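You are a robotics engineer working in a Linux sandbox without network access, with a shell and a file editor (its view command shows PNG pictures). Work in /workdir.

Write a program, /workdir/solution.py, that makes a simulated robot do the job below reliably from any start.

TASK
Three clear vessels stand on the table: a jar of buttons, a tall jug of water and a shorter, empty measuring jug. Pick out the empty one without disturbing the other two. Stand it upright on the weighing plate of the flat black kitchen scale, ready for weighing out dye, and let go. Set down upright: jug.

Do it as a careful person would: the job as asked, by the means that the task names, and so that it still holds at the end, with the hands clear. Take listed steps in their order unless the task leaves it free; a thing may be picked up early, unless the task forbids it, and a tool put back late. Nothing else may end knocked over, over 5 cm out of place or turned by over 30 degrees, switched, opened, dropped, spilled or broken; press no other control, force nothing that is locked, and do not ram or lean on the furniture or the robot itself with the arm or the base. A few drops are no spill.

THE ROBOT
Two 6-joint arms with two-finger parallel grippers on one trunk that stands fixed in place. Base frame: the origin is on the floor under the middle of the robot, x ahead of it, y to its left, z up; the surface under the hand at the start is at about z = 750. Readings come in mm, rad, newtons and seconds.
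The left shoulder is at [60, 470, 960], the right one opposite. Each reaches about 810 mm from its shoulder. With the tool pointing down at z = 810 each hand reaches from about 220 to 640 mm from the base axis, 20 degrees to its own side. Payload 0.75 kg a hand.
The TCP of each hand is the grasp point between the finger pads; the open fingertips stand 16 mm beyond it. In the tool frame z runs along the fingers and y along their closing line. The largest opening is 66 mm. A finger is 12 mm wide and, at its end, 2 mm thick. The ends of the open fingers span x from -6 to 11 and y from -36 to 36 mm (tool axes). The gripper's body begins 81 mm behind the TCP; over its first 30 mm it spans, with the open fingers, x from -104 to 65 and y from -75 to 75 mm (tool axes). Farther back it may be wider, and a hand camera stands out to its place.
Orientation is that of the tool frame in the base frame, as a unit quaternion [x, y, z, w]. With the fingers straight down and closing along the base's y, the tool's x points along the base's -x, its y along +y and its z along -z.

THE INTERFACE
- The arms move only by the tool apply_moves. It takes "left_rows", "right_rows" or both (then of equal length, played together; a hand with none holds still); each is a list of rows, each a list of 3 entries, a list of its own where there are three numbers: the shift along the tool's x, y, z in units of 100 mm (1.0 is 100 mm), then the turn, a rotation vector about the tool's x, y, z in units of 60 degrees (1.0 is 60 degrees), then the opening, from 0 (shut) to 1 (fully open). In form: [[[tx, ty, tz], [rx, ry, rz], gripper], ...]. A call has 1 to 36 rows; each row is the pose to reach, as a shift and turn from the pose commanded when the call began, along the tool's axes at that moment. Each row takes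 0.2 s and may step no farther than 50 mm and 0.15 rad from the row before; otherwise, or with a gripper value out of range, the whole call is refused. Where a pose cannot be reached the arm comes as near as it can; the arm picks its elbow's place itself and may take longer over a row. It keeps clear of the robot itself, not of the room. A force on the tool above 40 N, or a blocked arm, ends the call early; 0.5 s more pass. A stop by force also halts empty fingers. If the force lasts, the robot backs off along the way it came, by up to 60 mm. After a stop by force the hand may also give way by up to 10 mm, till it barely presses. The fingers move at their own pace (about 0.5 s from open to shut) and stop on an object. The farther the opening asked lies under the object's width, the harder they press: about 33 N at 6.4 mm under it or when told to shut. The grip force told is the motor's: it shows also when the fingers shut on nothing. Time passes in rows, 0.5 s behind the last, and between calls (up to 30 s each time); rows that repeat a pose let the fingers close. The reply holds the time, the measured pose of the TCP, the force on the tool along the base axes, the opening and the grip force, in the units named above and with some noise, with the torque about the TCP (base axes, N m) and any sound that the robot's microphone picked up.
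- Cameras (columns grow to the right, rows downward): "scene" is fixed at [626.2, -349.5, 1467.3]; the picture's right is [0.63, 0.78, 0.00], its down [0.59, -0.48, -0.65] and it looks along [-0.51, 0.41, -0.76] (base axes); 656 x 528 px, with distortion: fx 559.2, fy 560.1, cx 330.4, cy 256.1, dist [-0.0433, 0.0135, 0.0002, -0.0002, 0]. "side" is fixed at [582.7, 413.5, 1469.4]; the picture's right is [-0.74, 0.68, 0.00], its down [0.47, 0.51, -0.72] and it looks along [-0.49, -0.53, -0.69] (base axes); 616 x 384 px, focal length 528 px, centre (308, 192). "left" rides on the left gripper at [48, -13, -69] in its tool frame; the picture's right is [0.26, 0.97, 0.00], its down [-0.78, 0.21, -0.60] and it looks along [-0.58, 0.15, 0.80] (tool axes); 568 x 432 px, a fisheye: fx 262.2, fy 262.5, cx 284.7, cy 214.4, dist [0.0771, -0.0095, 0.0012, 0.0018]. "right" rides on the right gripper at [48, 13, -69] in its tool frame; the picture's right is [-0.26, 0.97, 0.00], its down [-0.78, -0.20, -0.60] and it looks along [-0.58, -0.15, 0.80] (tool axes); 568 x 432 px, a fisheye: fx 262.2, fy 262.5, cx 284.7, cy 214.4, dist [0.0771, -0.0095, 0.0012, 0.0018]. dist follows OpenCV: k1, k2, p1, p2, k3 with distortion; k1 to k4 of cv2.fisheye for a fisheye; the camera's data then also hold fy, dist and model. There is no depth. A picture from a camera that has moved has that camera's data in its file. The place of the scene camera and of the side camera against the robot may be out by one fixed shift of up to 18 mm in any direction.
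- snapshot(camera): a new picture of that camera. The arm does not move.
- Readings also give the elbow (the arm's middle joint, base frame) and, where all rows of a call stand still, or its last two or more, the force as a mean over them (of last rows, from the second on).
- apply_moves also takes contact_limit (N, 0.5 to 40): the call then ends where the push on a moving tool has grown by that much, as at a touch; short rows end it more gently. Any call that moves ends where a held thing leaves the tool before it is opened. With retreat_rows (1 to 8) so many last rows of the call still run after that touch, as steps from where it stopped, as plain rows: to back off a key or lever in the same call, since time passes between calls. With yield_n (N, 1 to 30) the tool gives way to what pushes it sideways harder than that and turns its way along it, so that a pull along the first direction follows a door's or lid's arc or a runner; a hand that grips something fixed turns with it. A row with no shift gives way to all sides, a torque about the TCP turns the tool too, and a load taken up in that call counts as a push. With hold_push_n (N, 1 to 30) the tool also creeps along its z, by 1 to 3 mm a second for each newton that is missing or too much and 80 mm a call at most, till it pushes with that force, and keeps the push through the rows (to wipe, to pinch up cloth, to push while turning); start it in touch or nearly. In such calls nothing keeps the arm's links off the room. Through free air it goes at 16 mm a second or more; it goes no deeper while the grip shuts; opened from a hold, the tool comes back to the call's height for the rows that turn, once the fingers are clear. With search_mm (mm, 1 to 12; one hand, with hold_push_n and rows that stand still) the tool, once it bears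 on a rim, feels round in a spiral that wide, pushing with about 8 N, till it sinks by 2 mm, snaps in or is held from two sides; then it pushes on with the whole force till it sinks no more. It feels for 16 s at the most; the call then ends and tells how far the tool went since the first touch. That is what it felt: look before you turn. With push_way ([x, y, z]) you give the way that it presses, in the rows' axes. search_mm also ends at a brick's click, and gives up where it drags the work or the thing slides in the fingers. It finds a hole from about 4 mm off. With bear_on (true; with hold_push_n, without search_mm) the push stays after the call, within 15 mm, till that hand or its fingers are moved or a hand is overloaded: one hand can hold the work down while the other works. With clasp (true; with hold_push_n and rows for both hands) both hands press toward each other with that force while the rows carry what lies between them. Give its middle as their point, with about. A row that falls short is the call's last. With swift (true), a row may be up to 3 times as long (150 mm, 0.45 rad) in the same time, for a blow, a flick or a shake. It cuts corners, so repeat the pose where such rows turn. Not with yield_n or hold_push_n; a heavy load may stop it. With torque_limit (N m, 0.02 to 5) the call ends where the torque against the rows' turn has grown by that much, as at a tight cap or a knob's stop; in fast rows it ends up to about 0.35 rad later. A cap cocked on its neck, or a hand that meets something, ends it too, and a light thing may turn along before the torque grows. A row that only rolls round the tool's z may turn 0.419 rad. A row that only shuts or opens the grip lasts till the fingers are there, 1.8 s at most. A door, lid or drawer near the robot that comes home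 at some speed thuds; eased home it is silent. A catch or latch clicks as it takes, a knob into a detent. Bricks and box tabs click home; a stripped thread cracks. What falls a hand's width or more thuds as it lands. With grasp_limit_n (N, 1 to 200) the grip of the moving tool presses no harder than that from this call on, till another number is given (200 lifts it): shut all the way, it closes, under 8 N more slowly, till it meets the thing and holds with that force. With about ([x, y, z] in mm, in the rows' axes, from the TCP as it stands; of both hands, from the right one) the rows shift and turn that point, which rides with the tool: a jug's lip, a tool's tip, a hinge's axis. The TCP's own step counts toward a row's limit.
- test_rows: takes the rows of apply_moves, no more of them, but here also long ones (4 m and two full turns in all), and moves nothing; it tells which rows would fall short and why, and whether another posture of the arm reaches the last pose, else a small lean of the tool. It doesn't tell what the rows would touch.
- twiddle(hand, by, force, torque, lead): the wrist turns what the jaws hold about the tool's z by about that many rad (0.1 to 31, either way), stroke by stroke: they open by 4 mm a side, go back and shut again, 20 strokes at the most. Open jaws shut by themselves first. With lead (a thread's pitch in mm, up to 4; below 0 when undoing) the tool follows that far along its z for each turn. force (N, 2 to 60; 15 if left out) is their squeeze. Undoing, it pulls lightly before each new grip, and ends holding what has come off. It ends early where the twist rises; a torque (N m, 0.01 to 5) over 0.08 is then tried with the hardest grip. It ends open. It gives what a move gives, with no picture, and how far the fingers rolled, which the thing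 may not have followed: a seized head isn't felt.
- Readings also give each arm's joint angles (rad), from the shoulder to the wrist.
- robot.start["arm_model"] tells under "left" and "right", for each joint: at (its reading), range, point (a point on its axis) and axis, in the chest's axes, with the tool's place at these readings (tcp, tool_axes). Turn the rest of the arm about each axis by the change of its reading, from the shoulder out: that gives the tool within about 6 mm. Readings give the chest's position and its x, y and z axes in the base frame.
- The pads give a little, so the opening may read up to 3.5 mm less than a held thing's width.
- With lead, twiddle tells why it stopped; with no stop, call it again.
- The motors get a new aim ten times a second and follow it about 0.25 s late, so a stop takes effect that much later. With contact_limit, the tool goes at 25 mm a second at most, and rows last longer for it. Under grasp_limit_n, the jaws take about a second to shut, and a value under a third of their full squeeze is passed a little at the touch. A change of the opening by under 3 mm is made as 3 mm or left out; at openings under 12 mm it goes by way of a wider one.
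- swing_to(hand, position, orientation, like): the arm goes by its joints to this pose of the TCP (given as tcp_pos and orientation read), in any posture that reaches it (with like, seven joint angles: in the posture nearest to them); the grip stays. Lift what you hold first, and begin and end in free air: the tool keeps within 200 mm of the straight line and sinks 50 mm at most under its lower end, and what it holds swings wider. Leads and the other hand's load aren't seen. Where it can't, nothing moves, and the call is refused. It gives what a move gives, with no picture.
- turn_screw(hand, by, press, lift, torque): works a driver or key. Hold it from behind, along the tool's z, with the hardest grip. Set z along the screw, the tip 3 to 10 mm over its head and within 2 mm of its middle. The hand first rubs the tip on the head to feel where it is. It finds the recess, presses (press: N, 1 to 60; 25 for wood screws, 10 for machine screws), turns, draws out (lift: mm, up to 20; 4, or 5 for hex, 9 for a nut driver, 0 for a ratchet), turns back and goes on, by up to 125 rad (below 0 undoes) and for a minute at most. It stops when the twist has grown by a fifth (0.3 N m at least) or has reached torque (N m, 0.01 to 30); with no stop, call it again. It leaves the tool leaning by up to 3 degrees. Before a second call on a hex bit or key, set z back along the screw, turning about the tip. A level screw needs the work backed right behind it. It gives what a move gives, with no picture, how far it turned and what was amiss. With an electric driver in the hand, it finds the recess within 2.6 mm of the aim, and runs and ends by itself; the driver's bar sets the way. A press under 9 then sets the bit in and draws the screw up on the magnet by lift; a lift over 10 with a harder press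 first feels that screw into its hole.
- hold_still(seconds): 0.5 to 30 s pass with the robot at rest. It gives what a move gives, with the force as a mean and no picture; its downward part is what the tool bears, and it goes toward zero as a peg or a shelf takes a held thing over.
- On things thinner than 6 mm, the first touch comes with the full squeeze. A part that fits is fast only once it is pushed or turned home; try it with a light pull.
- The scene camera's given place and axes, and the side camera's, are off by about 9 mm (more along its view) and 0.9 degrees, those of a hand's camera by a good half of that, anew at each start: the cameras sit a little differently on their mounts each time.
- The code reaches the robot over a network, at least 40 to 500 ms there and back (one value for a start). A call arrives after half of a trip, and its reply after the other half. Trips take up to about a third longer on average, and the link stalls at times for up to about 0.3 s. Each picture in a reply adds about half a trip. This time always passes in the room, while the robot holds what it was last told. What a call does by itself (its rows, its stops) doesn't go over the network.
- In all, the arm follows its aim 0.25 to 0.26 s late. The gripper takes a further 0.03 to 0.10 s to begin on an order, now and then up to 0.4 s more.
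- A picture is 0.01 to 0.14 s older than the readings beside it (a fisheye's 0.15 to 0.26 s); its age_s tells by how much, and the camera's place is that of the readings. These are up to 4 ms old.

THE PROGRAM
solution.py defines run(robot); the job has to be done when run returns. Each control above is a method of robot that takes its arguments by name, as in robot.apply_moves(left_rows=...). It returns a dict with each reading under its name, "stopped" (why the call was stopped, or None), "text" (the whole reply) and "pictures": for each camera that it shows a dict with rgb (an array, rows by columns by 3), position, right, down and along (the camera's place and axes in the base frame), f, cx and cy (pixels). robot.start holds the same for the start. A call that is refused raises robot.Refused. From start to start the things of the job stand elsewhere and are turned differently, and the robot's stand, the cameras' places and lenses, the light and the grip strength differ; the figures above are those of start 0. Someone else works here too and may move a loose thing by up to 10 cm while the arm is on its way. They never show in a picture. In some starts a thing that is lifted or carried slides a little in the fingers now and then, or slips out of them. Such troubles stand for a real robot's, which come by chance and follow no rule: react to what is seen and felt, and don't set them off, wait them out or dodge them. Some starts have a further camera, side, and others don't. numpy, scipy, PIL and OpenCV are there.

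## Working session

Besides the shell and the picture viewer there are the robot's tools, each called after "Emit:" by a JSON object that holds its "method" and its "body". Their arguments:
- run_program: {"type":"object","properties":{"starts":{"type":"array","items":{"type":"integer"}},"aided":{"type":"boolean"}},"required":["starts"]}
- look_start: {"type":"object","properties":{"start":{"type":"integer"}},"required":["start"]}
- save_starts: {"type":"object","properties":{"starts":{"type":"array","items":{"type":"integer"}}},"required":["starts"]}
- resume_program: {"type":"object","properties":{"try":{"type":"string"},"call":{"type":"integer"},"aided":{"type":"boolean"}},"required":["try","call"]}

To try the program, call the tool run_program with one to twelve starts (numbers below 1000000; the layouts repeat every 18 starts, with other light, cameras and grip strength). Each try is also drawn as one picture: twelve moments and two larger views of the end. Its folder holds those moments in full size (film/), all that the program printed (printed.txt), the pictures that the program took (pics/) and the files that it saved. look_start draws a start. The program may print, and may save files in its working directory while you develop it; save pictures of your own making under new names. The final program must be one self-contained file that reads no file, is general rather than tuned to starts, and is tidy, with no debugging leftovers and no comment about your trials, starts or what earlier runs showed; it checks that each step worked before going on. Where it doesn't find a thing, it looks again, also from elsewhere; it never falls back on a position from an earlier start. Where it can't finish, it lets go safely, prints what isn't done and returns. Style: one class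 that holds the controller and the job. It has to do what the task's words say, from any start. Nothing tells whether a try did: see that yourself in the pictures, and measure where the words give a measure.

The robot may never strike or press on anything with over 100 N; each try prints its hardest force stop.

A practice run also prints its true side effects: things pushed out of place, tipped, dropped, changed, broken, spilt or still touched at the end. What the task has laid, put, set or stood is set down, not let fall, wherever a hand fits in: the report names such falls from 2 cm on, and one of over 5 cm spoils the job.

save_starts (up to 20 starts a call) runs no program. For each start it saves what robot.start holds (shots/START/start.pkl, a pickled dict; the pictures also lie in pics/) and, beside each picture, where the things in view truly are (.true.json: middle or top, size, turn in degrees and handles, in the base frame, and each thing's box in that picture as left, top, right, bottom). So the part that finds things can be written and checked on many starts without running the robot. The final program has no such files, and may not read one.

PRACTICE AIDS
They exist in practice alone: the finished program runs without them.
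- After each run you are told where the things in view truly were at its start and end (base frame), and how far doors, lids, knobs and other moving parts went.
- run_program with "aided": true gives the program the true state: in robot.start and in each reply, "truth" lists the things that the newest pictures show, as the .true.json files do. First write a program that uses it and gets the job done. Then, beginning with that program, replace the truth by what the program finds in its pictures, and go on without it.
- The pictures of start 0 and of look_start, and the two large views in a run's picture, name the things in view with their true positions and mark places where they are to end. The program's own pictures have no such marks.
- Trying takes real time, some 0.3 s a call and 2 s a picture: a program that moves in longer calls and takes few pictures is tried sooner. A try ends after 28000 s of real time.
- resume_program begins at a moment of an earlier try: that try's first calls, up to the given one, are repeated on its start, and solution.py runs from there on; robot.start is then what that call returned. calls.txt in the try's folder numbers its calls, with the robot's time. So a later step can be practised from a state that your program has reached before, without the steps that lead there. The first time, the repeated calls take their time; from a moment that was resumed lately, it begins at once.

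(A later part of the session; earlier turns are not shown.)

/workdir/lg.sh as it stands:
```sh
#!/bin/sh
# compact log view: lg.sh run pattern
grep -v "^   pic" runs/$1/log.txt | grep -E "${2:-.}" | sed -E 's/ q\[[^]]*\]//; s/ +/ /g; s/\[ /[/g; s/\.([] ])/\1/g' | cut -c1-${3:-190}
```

View /workdir/runs/029_start237/film.png

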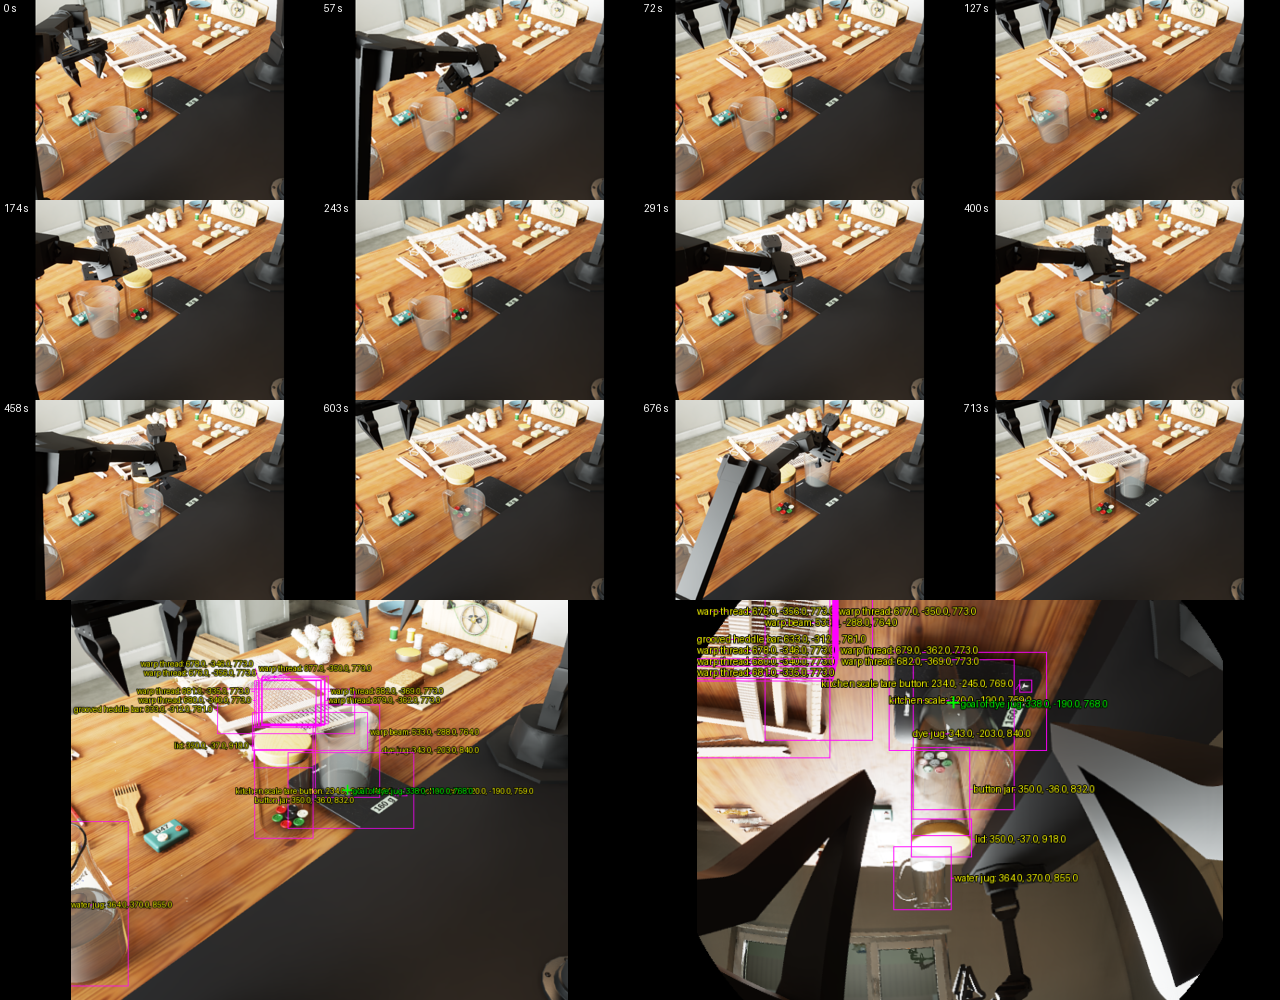

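```bash
cd /workdir && sed -n '224,436p' runs/029_start237/log.txt | grep -v "^   pic" | grep -v -E "survey|   find|withdraw" | sed -E 's/ q\[[^]]*\]//; s/ +/ /g; s/\[ /[/g; s/\.([] ])/\1/g' | cut -c1-200 | head -70
```

```text
389.3 l pinch n13 [274 30 875] e[-0.5 -1.1 -0.1] r[-0.1 0.1 -0.2] F[-5 12 4] w66.0 g0.1 JUG [303.9 83.3 750 ] y-13 t0 JAR[-4 -10 0]t0 
390.9 l pinch.set_grip n3 [274 29 875] e[1.7 -1.1 0.8] r[-0.4 0.2 0.4] F[-4 10 4] w7.1 g31.8 JUG [303.1 75.2 753 ] y-17 t2 JAR[-2 -15 2]t3 
393.0 l carry.reach n7 [274 30 960] e[-1.3 1.8 -22.7] r[2.4 1 -0.1] F[1 1 -12] w6.8 g31.9 JUG [302.1 79.2 815 ] y-17 t3 JAR[-3 -10 1]t1 heard: pop
395.5 l carry.reach n9 [274 30 960] e[0.1 0.5 1.5] r[0.1 -0.2 0.2] F[2 -4 -9] w8.2 g3.2 JUG [294.1 67.2 823 ] y-17 t13 JAR[-2 -20 0]t0 
397.2 l carry.reach n4 [274 31 962] e[0.1 -0.6 2.7] r[-0.2 -0.2 -0.2] F[2 -4 -7] w16.3 g0.0 JUG [277.5 60.8 750 ] y-3 t0 JAR[-3 -21 0]t0 
399.6 l carry.reach n8 [274 30 964] e[-0.4 -0.1 1.1] r[0.2 -0.2 -0.4] F[0 -2 -8] w0.0 g23.9 JUG [277.5 60.8 750 ] y-3 t0 JAR[-3 -21 0]t0 
DROP open at [274 30 965] JUG [277.5 60.8 750 ] y-3 t0 JAR[-3 -21 0]t0
## Setback: the jug slipped out of the fingers.
 fit_together [0.1s] jug [277 53 749.9 0.1 -0.2 1.7] jar [338.3 -37.7 751.3 -0 0 0.7] pitcher [337.7 364.9 749.2 -0 0.1 0.5] scale [320 -199.3 749.4 0.1 0.1 0.2]
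 plan_carry [0.6s] tilt 45.0 h [-30 -52 -67 -65 -66 -70 -74 -79 -84 -89] gap 26 reach 0 bend 0 lift 85.0 rad 162 cost 1574
434.6 r watch_scale.reach n2 [393 -349 1057] e[0.7 0 0.9] r[-0.1 -0.2 0.2] F[-2 0 0] w66.0 g0.1 JUG [277.5 60.8 750 ] y-3 t0 JAR[-3 -21 0]t0 
437.7 l approach.reach n12 [181 45 994] e[1.3 -1.8 3.7] r[-0.1 0.3 0.4] F[-1 -1 7] w66.0 g0.0 JUG [277.5 60.8 750 ] y-3 t0 JAR[-3 -21 0]t0 
 jug_under_hand [0.6s] [277.5 58 749.9 0.1 -0.2 1.7]
440.3 l approach.reach n4 [212 28 948] e[-1.1 0.3 0.1] r[0.2 -0.3 -0.2] F[-1 0 6] w66.0 g0.0 JUG [277.5 60.8 750 ] y-3 t0 JAR[-3 -21 0]t0 
 jug_under_hand [0.7s] [278.4 58.9 749.9 0.1 -0.2 1.7]
446.0 l pinch n13 [261 1 875] e[-0.4 4.3 -5.2] r[0.7 -0.1 -0.1] F[-4 13 4] w66.0 g0.1 JUG [277.5 60.8 750 ] y-3 t0 JAR[-3 -21 0]t0 
447.2 l pinch n2 [261 1 875] e[0.2 0.7 -2.6] r[0.3 0.4 0.1] F[-3 12 1] w66.0 g0.1 JUG [277.5 60.8 750 ] y-3 t0 JAR[-3 -21 0]t0 
448.9 l pinch.set_grip n3 [261 1 872] e[0.3 -0.6 0.9] r[-0.5 0.1 0.4] F[-3 12 1] w7.5 g32.0 JUG [274.5 52.8 752 ] y-3 t1 JAR[-4 -26 0]t0 
450.9 l carry.reach n7 [261 1 960] e[-1 0.8 -21.8] r[2.1 0.6 -0.3] F[1 -0 -12] w7.5 g31.9 JUG [274.5 56 819 ] y-4 t3 JAR[-4 -26 0]t0 
453.4 l carry.reach n9 [261 1 960] e[0.2 -1 0.1] r[0.3 0.1 -0 ] F[2 -11 -7] w8.5 g3.9 JUG [272.5 42.5 827 ] y-2 t11 JAR[-2 -33 0]t0 
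454.9 l carry.reach n4 [261 -0 960] e[0.3 -0.6 2.6] r[-0.3 -0.2 0 ] F[2 -0 -8] w16.3 g0.0 JUG [263.6 33 750 ] y8 t0 JAR[-1 -35 0]t0 
457.4 l carry.reach n8 [262 -1 963] e[0.8 -0.5 1.9] r[-0.4 -0.4 0.1] F[2 -9 -5] w0.0 g22.3 JUG [263.6 33 750 ] y8 t0 JAR[-1 -35 0]t0 
DROP open at [262 -2 965] JUG [263.6 33 750 ] y8 t0 JAR[-1 -35 0]t0
## Setback: the jug slipped out of the fingers.
 fit_together [0.1s] jug [263.6 25.9 749.8 0.1 -0.1 11.5] jar [341.6 -50.4 751.1 0 0 -5.9] pitcher [337.4 365.9 749.5 0 0.1 0.8] scale [319.2 -198 749.7 -0 0.1 0.1]
 plan_carry [0.7s] tilt 50.0 h [-135 -113 -91 -69 -64 -66 -70 -74 -78 -83 -87] gap 20 reach 0 bend 0 lift 85.0 rad 169 cost 2156
501.8 r watch_scale.reach n2 [392 -348 1058] e[0.8 -0.9 -1.1] r[-0 0.3 0.1] F[5 0 3] w66.0 g0.1 JUG [263.6 33 750 ] y8 t0 JAR[-1 -35 0]t0 
507.7 l approach.reach n26 [279 120 994] e[1.4 2 -1.6] r[0.3 -0.1 0.7] F[-13 9 -2] w66.0 g0.1 JUG [263.6 33 750 ] y8 t0 JAR[-1 -35 0]t0 
 jug_under_hand [0.7s] [264.9 33.9 749.8 0.1 -0.1 11.5]
510.4 l approach.reach n4 [254 97 948] e[1.2 -0.5 4.7] r[-0.2 -0.2 -0.3] F[1 0 5] w66.0 g0.2 JUG [263.6 33 750 ] y8 t0 JAR[-1 -35 0]t0 
 jug_under_hand [0.8s] [265 34.6 749.8 0.1 -0.1 11.5]
516.4 l pinch n14 [214 58 875] e[-0.5 -2.5 1.2] r[-0.4 -0.1 -0.4] F[4 -1 6] w66.0 g0.0 JUG [263.6 33 750 ] y8 t0 JAR[-1 -35 0]t0 
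518.1 l pinch.set_grip n3 [214 55 876] e[0.2 -0.5 -0.7] r[0.2 -0 0.4] F[6 -3 7] w9.2 g31.9 JUG [264.7 32.7 751 ] y9 t0 JAR[-1 -35 0]t0 
520.2 l carry.reach n7 [214 58 960] e[-2.3 3.2 -21.4] r[2.2 1.9 -0.1] F[-1 -1 -11] w8.8 g31.9 JUG [261.7 38.7 813 ] y9 t1 JAR[-1 -35 0]t0 
521.5 l carry.reach n3 [214 58 960] e[1.2 0.2 -0.4] r[0.3 -0 0.1] F[-0 0 -12] w8.8 g32.2 JUG [267.7 34.7 837 ] y9 t2 JAR[-1 -35 0]t0 
523.3 l carry.reach n6 [213 126 960] e[-0.9 -2.8 5.8] r[-1 -0.4 -0.7] F[10 -11 -5] w8.8 g31.6 JUG [270.4 119.8 843 ] y30 t3 JAR[-1 -35 0]t0 
525.2 l carry.reach n6 [285 121 960] e[-3.1 2.7 7.7] r[-0.8 -0.5 0.2] F[-8 8 -2] w8.8 g32.5 JUG [336.3 142.4 844 ] y53 t3 JAR[-1 -35 0]t0 
527.5 l carry.reach n8 [365 85 960] e[0.2 2.5 2.4] r[-0.2 0 0.5] F[-10 12 -0] w8.8 g32.7 JUG [408.2 126 839 ] y75 t2 JAR[-1 -35 0]t0 
529.5 l carry.reach n7 [424 37 960] e[1.4 -0.7 -1.9] r[-0.1 0 0 ] F[-12 12 -1] w8.8 g32.1 JUG [465.5 77.7 836 ] y80 t2 JAR[-1 -35 0]t0 
531.5 l carry.reach n6 [454 -23 960] e[1.7 0.4 -0.2] r[0.3 0 0.2] F[-15 15 -2] w8.8 g32.0 JUG [496 16.8 838 ] y78 t2 JAR[-1 -35 0]t0 
533.4 l carry.reach n6 [455 -86 960] e[0.3 -0.7 -0.5] r[0.1 0.1 0.1] F[-17 19 -3] w8.8 g31.7 JUG [498 -49.9 838 ] y74 t2 JAR[-1 -35 0]t0 
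535.1 l carry.reach n5 [439 -144 960] e[-1.1 -1.5 -0.5] r[0.1 -0.2 -0.4] F[-20 28 -5] w8.8 g32.4 JUG [484.8 -113.5 839 ] y69 t2 JAR[-1 -35 0]t0 
536.5 l carry.reach n5 [401 -192 960] e[9 9.5 -0.8] r[0.2 0.1 0.9] F[-8 12 -0] w8.8 g31.6 JUG [458.9 -154.1 840 ] y65 t3 JAR[-1 -35 0]t0 left hand out of reach, approached as far as the arm can: row 4
538.0 l carry.reach n7 [346 -221 960] e[31 22 -4.9] r[0.5 0 3 ] F[3 -4 2] w8.8 g31.5 JUG [427.4 -173.9 836 ] y63 t3 JAR[-1 -35 0]t0 left hand out of reach, approached as far as the arm can: row 4 (row
539.1 l carry.reach n4 [346 -221 960] e[15.1 13.5 0.8] r[-0.1 -0.5 1.6] F[-2 4 1] w8.8 g32.0 JUG [412 -183.7 842 ] y61 t4 JAR[-1 -35 0]t0 left hand out of reach, approached as far as the arm can: row 
540.0 l carry.reach n3 [346 -221 960] e[14.1 13.4 -2.6] r[0.1 -0.3 1.4] F[-4 7 -0] w8.8 g32.2 JUG [411 -183.7 839 ] y61 t4 JAR[-1 -35 0]t0 left hand out of reach, approached as far as the arm can: row
541.2 l carry.reach n7 [282 -215 938] e[61.1 9.4 -41.3] r[4.1 1.7 4.8] F[-0 1 2] w8.8 g31.6 JUG [393.8 -180.6 779 ] y60 t2 JAR[-1 -35 0]t0 stopped in row 3 (left hand): the force on the tool passed it
542.8 l carry.reach n6 [282 -215 938] e[22.8 5.5 -40.1] r[3.8 1.8 1.7] F[-14 31 -2] w8.8 g32.3 JUG [357.1 -187.2 779 ] y57 t2 JAR[-1 -35 0]t0 stopped in row 5 (left hand): the force on the tool passed
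544.5 l carry.reach n5 [282 -215 938] e[2.4 2 -34.4] r[2.7 0.9 0.3] F[16 -35 -4] w8.8 g32.7 JUG [337.7 -192.9 785 ] y55 t2 JAR[-1 -35 0]t0 stops so far: 2, the hardest at 40 N
546.4 l carry.reach n7 [346 -221 960] e[-11.1 1.8 26.2] r[-2.6 -1 -0.7] F[-6 12 -1] w8.8 g31.8 JUG [387.5 -200.4 867 ] y59 t7 JAR[-1 -35 0]t0 left hand out of reach, approached as far as the arm can: 
547.2 l carry.reach n3 [346 -221 960] e[-8.6 3.2 4.1] r[-1 0 -0.2] F[6 -12 0] w8.8 g31.7 JUG [389.5 -197.4 845 ] y59 t5 JAR[-1 -35 0]t0 left hand out of reach, approached as far as the arm can: row 1 
548.5 l carry.reach n6 [401 -192 960] e[-32.4 -12.5 7.2] r[-0.8 -0.3 -2.6] F[-5 5 -1] w8.8 g32.0 JUG [420.2 -181.8 848 ] y62 t5 JAR[-1 -35 0]t0 left hand out of reach, approached as far as the arm can
549.8 l carry.reach n4 [401 -192 960] e[-11.4 -2.4 11 ] r[-1 -0.4 -1 ] F[-4 4 2] w8.8 g31.7 JUG [440.4 -169.9 852 ] y63 t5 JAR[-1 -35 0]t0 left hand out of reach, approached as far as the arm can: row
550.9 l carry.reach n3 [401 -192 960] e[-6.8 -0.2 4.3] r[-0.4 -0.2 -0.5] F[-3 4 2] w8.8 g31.8 JUG [444.6 -167 845 ] y64 t5 JAR[-1 -35 0]t0 left hand out of reach, approached as far as the arm can: row
552.1 l carry.reach n6 [439 -144 960] e[-33.5 -33.3 -51.6] r[3.1 2.4 -3.5] F[-17 26 -2] w8.5 g31.4 JUG [453.9 -149.1 790 ] y65 t2 JAR[-4 -27 0]t0 stopped in row 3 (left hand): the force on the tool pa
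553.4 l carry.reach n6 [439 -144 960] e[-25.9 -22.4 -62.9] r[4 3.1 -2.4] F[-19 29 -2] w8.5 g32.4 JUG [460.1 -136.2 778 ] y66 t1 JAR[-3 -26 0]t0 stopped in row 4 (left hand): the force on the tool pass
554.8 l carry.reach n6 [439 -144 960] e[-18.5 -13.8 -69.4] r[4.6 3.7 -1.6] F[-5 8 -0] w8.5 g31.8 JUG [466.3 -126.3 772 ] y67 t1 JAR[-2 -22 0]t0 stopped in row 4 (left hand): the force on the tool pass
557.3 l carry.reach n9 [455 -86 960] e[-4.5 -3.8 -25.6] r[1.4 1.6 -0.3] F[19 -24 -4] w8.5 g32.1 JUG [495.5 -55.8 815 ] y72 t3 JAR[5 -7 0]t0 stops so far: 5, the hardest at 40 N
558.5 l carry.reach n3 [455 -86 960] e[-1.3 0.8 -0.2] r[-0 0.3 0 ] F[18 -22 -3] w8.5 g32.3 JUG [499.5 -51.8 840 ] y72 t5 JAR[5 -7 0]t0 stops so far: 5, the hardest at 40 N
560.4 l carry.reach n6 [454 -23 960] e[0.8 0.1 3.6] r[-0.4 -0.2 -0.1] F[17 -18 -4] w8.5 g31.7 JUG [498.5 12.9 843 ] y76 t6 JAR[5 -7 0]t0 stops so far: 5, the hardest at 40 N
562.3 l carry.reach n6 [424 37 960] e[-0.4 0.3 3.5] r[-0.7 -0.1 -0.2] F[14 -14 -4] w8.5 g32.6 JUG [467 74.8 842 ] y78 t6 JAR[5 -7 0]t0 stops so far: 5, the hardest at 40 N
564.4 l carry.reach n7 [365 85 960] e[1.1 -0.9 3.5] r[-0.1 -0.7 0.5] F[10 -13 -7] w8.5 g32.0 JUG [413 120.1 843 ] y74 t6 JAR[5 -7 0]t0 stops so far: 5, the hardest at 40 N
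566.4 l carry.reach n7 [285 121 960] e[0.7 0.2 2.6] r[-0.2 -0.5 0.1] F[10 -12 -6] w8.5 g32.2 JUG [341.9 136.7 841 ] y51 t5 JAR[5 -7 0]t0 stops so far: 5, the hardest at 40 N
568.3 l carry.reach n6 [213 126 960] e[2.4 0.8 0.4] r[-0.2 -0 0.5] F[9 -11 -6] w8.5 g32.1 JUG [272.4 121.8 839 ] y30 t5 JAR[5 -7 0]t0 stops so far: 5, the hardest at 40 N
570.2 l carry.reach n6 [214 58 960] e[-4.9 4.2 8.7] r[-0.1 -0.8 -0.5] F[-11 12 -3] w8.5 g32.1 JUG [259.6 34.2 848 ] y7 t5 JAR[5 -14 0]t0 stops so far: 5, the hardest at 40 N
## Setback: the arm could not follow the route.
571.5 l set_down n3 [209 62 959] e[-0.2 -2.1 3.4] r[-0.1 -0.2 -0.5] F[-1 2 5] w8.5 g31.6 JUG [259.6 31.5 842 ] y6 t5 JAR[5 -16 1]t1 stops so far: 5, the hardest at 40 N
572.8 l set_down n3 [209 62 952] e[-1 -1.8 0.6] r[-0.4 -0.1 -0.5] F[0 -1 6] w8.5 g31.8 JUG [258.6 31.5 832 ] y6 t5 JAR[5 -15 0]t0 stops so far: 5, the hardest at 40 N
574.1 l set_down n3 [209 62 943] e[0.3 0.5 0 ] r[-0.5 -0.1 -0 ] F[1 -1 6] w8.5 g31.7 JUG [259.6 34.2 822 ] y7 t5 JAR[5 -15 0]t0 stops so far: 5, the hardest at 40 N
575.3 l set_down n3 [209 62 933] e[1.6 0.4 -1.2] r[0.4 0.3 0.3] F[-2 2 3] w8.5 g31.7 JUG [260.6 35.2 811 ] y7 t4 JAR[5 -16 0]t1 stops so far: 5, the hardest at 40 N
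```

```bash
cd /workdir && for r in 029_start235 029_start236; do echo == $r; ./lg.sh $r "DROP|##|fit_together|plan_|TRUE" 170 | uniq | head -40; done; for r in 024_start229 026_start222 027_start232 028_start230 029_start238; do echo == $r; grep -E "plan_righting" runs/$r/log.txt; grep -E "can_follow" runs/$r/log.txt | awk '{print $3}' | uniq -c; done
```

```text
== 029_start235
 fit_together [0.2s] jug [294.1 189.3 750.8 -0.1 -0.1 -84.5] jar [346.5 -12.5 751.4 -0 0 5 ] pitcher [347.4 367.3 749.1 -0 0.1 -0.3] scale [327.5 -193.9 748.6 0 0.1 -0.4]
 plan_carry [1.0s] tilt 50.0 h [-80 -63 -61 -62 -66 -70 -75 -81 -87] gap 20 reach 0 bend 0 lift 85.0 rad 163 cost 644
DROP weak at [387 108 964] JUG [362 100.7 750 ] y-61 t0
## Setback: the jug slipped out of the fingers.
 fit_together [0.2s] jug [367.9 105.8 750.5 0.1 -0.2 -59.7] jar [348.3 -4.7 751.4 -0 0 7 ] pitcher [344.2 376.3 748.9 -0.1 0.1 -0.1] scale [331.5 -184.6 749.1 0 0.1 -0.6]
 plan_carry [1.0s] tilt 50.0 h [-75 -60 -61 -65 -70 -75 -80 -86] gap 20 reach 0 bend 0 lift 85.0 rad 160 cost 544
## Setback: the jug is not seen where it stood.
 fit_together [0.1s] jug [360.5 100.1 750.8 0.1 -0.3 -60.4] jar [339.5 -10.3 751.4 -0 0 5.5] pitcher [339.9 371.1 749.1 -0.1 0.2 -1.2] scale [318.9 -190.9 748.5 -0 0.1 -0
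 plan_carry [0.7s] tilt 50.0 h [-75 -61 -62 -66 -71 -76 -81 -87] gap 20 reach 0 bend 0 lift 85.0 rad 160 cost 548
DROP open at [310 64 965] JUG [336.3 110.7 750 ] y-19 t0 JAR[-1 0 0]t0
## Setback: the jug slipped out of the fingers.
 fit_together [0.2s] jug [331.8 106.4 750.9 0 -0.2 -19.1] jar [333.6 -12.5 752.2 -0 0 -3.1] pitcher [338.2 366.6 749.1 -0.1 0.2 -0.2] scale [312.8 -193.3 747.6 -0.1 0.1 -
 plan_carry [0.8s] tilt 45.0 h [-50 -64 -63 -66 -69 -74 -79 -84 -89] gap 17 reach 0 bend 0 lift 85.0 rad 160 cost 861
## Setback: the jug is not seen where it stood.
 fit_together [0.1s] jug [337.5 108.6 751 0 -0.2 -19.4] jar [340.8 -10.9 751.1 -0 0 3.4] pitcher [342.2 369.2 749.1 -0.1 0.1 -0.7] scale [322 -191 748.6 -0 0.1 -0.4]
 plan_carry [0.6s] tilt 45.0 h [-50 -63 -63 -65 -69 -73 -78 -83 -88] gap 18 reach 0 bend 0 lift 85.0 rad 160 cost 872
DROP open at [297 53 946] JUG [317.6 95.4 750 ] y-22 t0 JAR[-1 -1 0]t0
## Setback: the jug slipped out of the fingers.
 fit_together [0.1s] jug [319.3 94.9 750.1 -0.1 -0.1 -22 ] jar [339.7 -10.7 751.9 -0 0 4.6] pitcher [342.6 371.8 749.4 -0 0.1 -0.9] scale [320.7 -189.6 748.4 0 0.1 -0.5]
 plan_carry [0.6s] tilt 45.0 h [-50 -65 -62 -64 -68 -72 -77 -83 -89] gap 23 reach 0 bend 0 lift 85.0 rad 162 cost 768
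DROP open at [280 40 965] JUG [300.1 89.2 751 ] y-17 t0 JAR[-1 -2 0]t0
## Setback: the jug slipped out of the fingers.
 fit_together [0.1s] jug [300.4 88.3 750 -0 -0.2 -14.5] jar [339.2 -12.1 751.7 0 0 1.1] pitcher [341.5 370.6 749.3 -0.1 0.1 -0.7] scale [320.4 -189.8 748.7 0 0.1 -0.4]
 plan_carry [0.9s] tilt 45.0 h [-45 -67 -63 -63 -65 -69 -73 -78 -83 -89] gap 25 reach 0 bend 0 lift 85.0 rad 160 cost 775
## Setback: the jug is not seen where it stood.
 fit_together [0.2s] jug [300.9 89.8 750.6 -0 -0.2 -15 ] jar [338.3 -11.1 751.7 -0 -0 2.9] pitcher [341.5 371.8 749.1 -0.1 0.1 -0.6] scale [319.8 -187.9 748.4 0 0.1 -0.7]
 plan_carry [0.8s] tilt 45.0 h [-45 -67 -63 -63 -65 -69 -73 -78 -83 -89] gap 25 reach 0 bend 0 lift 85.0 rad 160 cost 741
DROP open at [368 123 968] JUG [374.7 100.1 750 ] y-39 t0 JAR[-1 -2 0]t0
## Setback: the jug slipped out of the fingers.
 fit_together [0.2s] jug [373.1 99.2 751 0 -0.3 -38.9] jar [338.1 -10.8 751.6 -0 0 7.3] pitcher [340.9 369.4 748.9 -0 0.2 -0.2] scale [319.3 -189.9 748.4 -0 0.1 -0.5]
 plan_carry [0.8s] tilt 50.0 h [-75 -61 -63 -67 -71 -76 -81 -87] gap 19 reach 0 bend 0 lift 85.0 rad 160 cost 676
DROP open at [446 26 956] JUG [448.6 31.5 750 ] y-31 t0 JAR[-1 -2 0]t0
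## Setback: the jug slipped out of the fingers.
 fit_together [0.1s] jug [445.7 29.1 751 0.1 -0.1 -30.8] jar [336.2 -11.9 751 0 0 5.1] pitcher [341.6 365.6 749.1 -0.1 0.1 -4.6] scale [317.6 -191.8 748.7 -0 0.1 -0.5]
 plan_carry [0.5s] None
## Setback: the jug can't be taken without touching another vessel.
 fit_together [0.1s] jug [450.3 28.6 751.3 0.1 -0.1 -31.1] jar [340.5 -12.8 751.3 0 0 3.2] pitcher [343.5 368.2 748.6 -0 0.1 -1.4] scale [322.7 -191.2 748.5 -0 0.1 -0.6]
 plan_carry [0.6s] None
## Setback: the jug can't be taken without touching another vessel.
 fit_together [0.2s] jug [450.3 29.2 751.3 0.2 -0.1 -31.1] jar [340.6 -12.3 751.3 0 0 2.2] pitcher [343.4 369.1 748.7 -0.1 0.1 -0.3] scale [323 -190.9 748.5 -0 0.1 -0.6]
== 029_start236
 fit_together [0.2s] jug [271.9 203.8 750.3 0.1 -0.2 46.8] jar [340.2 42.5 752 -0 0 -8.2] pitcher [338 424.3 749.5 -0 0.1 -2.2] scale [320.4 -139.5 748.3 -0.1 0.1 -0 ]
 plan_carry [0.7s] tilt 40.0 h [-110 -88 -66 -60 -63 -68 -72 -77 -83 -89] gap 31 reach 0 bend 0 lift 85.0 rad 160 cost 250
DROP open at [367 178 969] JUG [392.4 155.1 750 ] y63 t0
## Setback: the jug slipped out of the fingers.
 fit_together [0.1s] jug [387.5 150.2 750.9 0 -0.2 65.3] jar [337 36.6 751.3 -0 0 -7.4] pitcher [337.9 419.6 749.7 -0 0.1 -1.9] scale [317.4 -139 748.2 -0.1 0.2 -0.2]
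 plan_carry [0.7s] tilt 40.0 h [-105 -83 -64 -68 -73 -78 -83 -89] gap 30 reach 0 bend 0 lift 85.0 rad 160 cost 231
DROP open at [451 64 956] JUG [500.2 59.6 750 ] y83 t0 JAR[2 -2 0]t0
## Setback: the jug slipped out of the fingers.
 fit_together [0.1s] jug [499.3 57 750.2 0.1 -0.1 86.8] jar [340.8 33.8 751.8 -0 -0 -5.2] pitcher [340.2 419.5 749.7 -0 0.1 -2.5] scale [319.5 -139.9 748.3 -0.2 0.1 -0.5]
 plan_carry [0.5s] tilt 45.0 h [-105 -83 -75 -81 -87] gap 15 reach 0 bend 0 lift 85.0 rad 170 cost 490
DROP open at [446 62 940] JUG [480.4 76.7 750 ] y-37 t0 JAR[2 -2 0]t0
## Setback: the jug slipped out of the fingers.
 fit_together [0.1s] jug [477.3 73.5 750.6 0.2 -0.2 -36.4] jar [339.3 34 751.7 -0 0 -5.4] pitcher [338.3 418.9 749.4 -0.1 0.1 -2 ] scale [317.6 -140.4 748.3 -0.2 0.1 -0.3
 plan_carry [0.6s] None
## Setback: the jug can't be taken without touching another vessel.
 fit_together [0.1s] jug [477.5 73.2 750.6 0.1 -0.1 -37.1] jar [339.7 33.8 751.6 -0 -0 -6.5] pitcher [338.9 419.5 749.5 -0 0.1 -1.9] scale [317.9 -140.9 748.4 -0.1 0.1 -0
 plan_carry [0.6s] None
## Setback: the jug can't be taken without touching another vessel.
 fit_together [0.1s] jug [471.8 80.3 750.7 0.1 -0 -36.9] jar [333.3 41.5 752 -0 -0 -5.5] pitcher [333.7 436.5 749.4 -0 0.1 2.1] scale [310.3 -132.9 748 -0.1 0.1 -0.3]
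 plan_carry [0.6s] None
## Setback: the jug can't be taken without touching another vessel.
 fit_together [0.1s] jug [478 72.1 750.6 0.1 -0.1 -37.5] jar [339.8 32.9 752 -0 -0 -6.3] pitcher [339.8 418.4 749.7 -0.1 0.1 -2.9] scale [317.8 -142.7 747.9 -0.1 0.1 -0.4
 plan_carry [0.6s] None
## Setback: the jug can't be taken without touching another vessel.
 fit_together [0.1s] jug [476.5 71.9 750.7 0.1 -0.1 -37 ] jar [339 33.4 752.1 -0.1 -0 -6.3] pitcher [339 419.2 749.5 -0.1 0.1 -2.2] scale [316.6 -142.3 747.8 -0.1 0.1 -0.
 plan_carry [0.6s] None
## Setback: the jug can't be taken without touching another vessel.
 fit_together [0.1s] jug [475.5 72.8 750.6 0.1 -0.1 -37.4] jar [337.9 34 752 -0 -0 -6.5] pitcher [336.7 419.4 749.5 -0.1 0.1 -2.2] scale [315.9 -141.9 747.9 -0.1 0.1 -0.2
 plan_carry [0.8s] None
## Setback: the jug can't be taken without touching another vessel.
 fit_together [0.1s] jug [476 73.5 750.6 0.2 -0.2 -36.2] jar [338.1 34.3 752.1 -0 -0 -7.1] pitcher [336.9 419.2 749.4 -0.1 0.1 -2.2] scale [316.3 -141.7 748 -0.1 0.1 -0.2
 plan_carry [0.6s] None
## Setback: the jug can't be taken without touching another vessel.
 fit_together [0.1s] jug [479.9 75.4 750.3 0 -0.1 116.6] jar [341.3 33.1 751.5 -0 -0 -6.6] pitcher [342.2 420.3 749.8 -0.1 0.1 -1.5] scale [320 -140.3 748.5 -0.1 0.1 -0.5
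 plan_carry [0.5s] tilt 25.0 h [-105 -83 -83 -88 -93 -99] gap 16 reach 0 bend 0 lift 55.0 rad 160 cost 1681
DROP open at [427 86 937] JUG [464.5 61.4 750 ] y-59 t0 JAR[2 -2 0]t0
## Setback: the jug slipped out of the fingers.
 fit_together [0.1s] jug [466.1 59.9 750.1 0.1 -0 33.4] jar [340.9 33.5 751.7 -0 -0 -7.6] pitcher [340.9 418.8 749.9 -0 0 -2.8] scale [320 -139.9 748.4 -0.2 0.1 -0.5]
 plan_carry [0.5s] tilt 45.0 h [-135 -113 -91 -77 -82 -87] gap 27 reach 0 bend 0 lift 85.0 rad 160 cost 279
DROP weak at [393 -116 965] JUG [529.5 3.8 730 ] y-72 t86 JAR[2 -2 0]t0
== 024_start229
   plan_righting [0.5s] 694 ways
      1 True
== 026_start222
   plan_righting [0.5s] 327 ways
   plan_righting [0.5s] 325 ways
   plan_righting [0.5s] 338 ways
    378 False
      1 True
== 027_start232
   plan_righting [0.5s] 462 ways
      1 True
== 028_start230
   plan_righting [0.5s] 255 ways
      3 False
      1 True
== 029_start238
```

```bash
cd /workdir && grep -E "plan_righting|can_follow|##|fit_together" runs/026_start222/log.txt | sed -E 's/\[[0-9.]+s\]//' | cut -c1-150 | uniq -c; grep -n "can_follow" runs/026_start222/solution.py; cat part_resume.py; for r in 029_start239 029_start240; do echo == $r; grep -E "DROP|##|fit_together|plan_|TRUE|can_follow" runs/$r/log.txt | sed -E 's/\[[0-9.]+s\]//; s/ +/ /g' | cut -c1-150 | uniq -c | tail -9; done
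```

```text
      1    fit_together  jug [396.2 173.5 803.2  22.4 -82.2  -6.1] jar [336.5  39.5 750.5   0.   -0.    2.1] pitcher [331.4 422.4 749.3   0.    0.    4.3] sca
      1    plan_righting  327 ways
    150    can_follow  False
      1 ## Setback: the fallen jug can't be reached.
      1    fit_together  jug [396.8 172.4 803.1  22.7 -82.4  -9.8] jar [337.1  38.  750.3   0.   -0.    0.2] pitcher [331.6 422.  749.3   0.1  -0.   -1.4] sca
      1    plan_righting  325 ways
    150    can_follow  False
      1 ## Setback: the fallen jug can't be reached.
      1    fit_together  jug [387.6 166.8 803.3  21.5 -82.3  -6.4] jar [327.6  34.9 751.9   0.    0.   -8.9] pitcher [325.3 416.  749.    0.    0.    3.6] sca
      1    plan_righting  338 ways
     78    can_follow  False
      1    can_follow  True
      1    fit_together  jug [350.9 209.7 750.9   0.2  -0.1 151. ] jar [335.3  37.2 750.5   0.   -0.    1.5] pitcher [329.4 419.8 749.1  -0.    0.1  -0.9] sca
      1    fit_together  scale [ 325.1 -141.4  749.5   -0.     0.     0.1] jug [ 353.4 -187.7  809.9  -13.5   -9.9   81. ]
      1    fit_together  scale [ 329.9 -138.7  749.1   -0.1    0.    -0.3] jug [ 357.4 -142.7  818.9   -1.5    0.6   84.9]
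      1    fit_together  scale [ 331.3 -135.4  749.6   -0.1    0.    -0.3] jug [ 348.8 -136.1  811.5   -1.     0.2   85.9]
      1    fit_together  jug [ 337.  -136.9  769.5    0.2   -0.    87.2] jar [337.   38.5 750.5   0.   -0.    4.2] pitcher [330.8 422.  749.4   0.1   0.    0.
      1 ## Done: the empty jug stands on the weighing plate.
699:    def can_follow(self, poses):
923:        way = next((way for way in ways[:150] if self.can_follow(way.poses)), None)
1011:_watch('can_follow', lambda r, a: r, JugToScale)


# ======== practice harness: go on from a moment at which the jug has fallen ========
_CASES = {65.5: ([402.0, 158.0, 977.0], [349.0, 246.0, 750.0]), 196.7: ([420.0, 229.0, 976.0], [402.0, 199.0, 750.0]), 54.1: ([246.0, 195.0, 964.0], [260.0, 250.0, 750.0]), 89.2: ([433.0, 220.0, 974.0], [398.0, 240.0, 750.0]), 85.6: ([174.0, 232.0, 961.0], [231.0, 227.0, 750.0]), 180.0: ([366.0, 178.0, 967.0], [340.0, 143.0, 750.0]), 58.9: ([249, 204, 949], [290, 172, 750])}
def run(robot):
    try:
        J = JugToScale(_Spy(robot)); J.fixed_cameras = ['scene', 'side']
        J.upset_at, J.stood = map(np.array, _CASES[min(_CASES, key=lambda t: abs(t - robot.start['time']))])
        J.things = {'x': 0}
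        J.run()
    finally:
        LOG.append('TRUE ' + _jug() + ' pan ' + str(TRUTH.get('kitchen scale pan', {}).get('top')))
        pickle.dump(PICS, open('log.pkl', 'wb')); open('log.txt', 'w').write('\n'.join(LOG) + '\n'); builtins.print(' / '.join(SHORT + LOG[-1:]))
== 029_start239
    482  can_follow False
      1 ## Setback: the fallen jug can't be reached.
      1  fit_together jug [565.5 155.3 800.6 55.5 64.2 -0.1] jar [398.8 83.2 751.3 -0. 0. -5.2] pitcher [400.6 469.6 749.4 -0. 0.1 0.5] scale [379.4 -94. 749.
      1  plan_righting 483 ways
    483  can_follow False
      1 ## Setback: the fallen jug can't be reached.
      1  fit_together jug [560.6 151.3 800.7 56.1 63.9 -1.2] jar [392.8 81.1 752.7 -0. -0. -4.4] pitcher [397.5 465.1 749.2 -0. 0.1 -0. ] scale [373.7 -97.8 7
      1 ## Not done: the empty jug is not seen standing on the weighing plate.
      1 TRUE JUG [608.3 114.2 726. ] y48 t86 pan [388.0, -90.0, 768.0]
== 029_start240
    593  can_follow False
      1 ## Setback: the fallen jug can't be reached.
      1  fit_together jug [477.2 94.5 801.2 84. -14.9 3.9] jar [339.7 32.3 750.2 -0. -0. -3.4] pitcher [336. 416.9 750.1 -0.2 0. -2.5] scale [ 320.4 -148.4 74
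      1  plan_righting 582 ways
    582  can_follow False
      1 ## Setback: the fallen jug can't be reached.
      1  fit_together jug [477.3 94.6 800.9 83.8 -15. 2.5] jar [339.6 33.3 750.2 -0. -0. -5.2] pitcher [335.3 415.9 750.2 -0.2 0. -2.6] scale [ 320.7 -148.4 7
      1 ## Not done: the empty jug is not seen standing on the weighing plate.
      1 TRUE JUG [470.1 27.7 744. ] y167 t86 pan [338.0, -140.0, 768.0]
```

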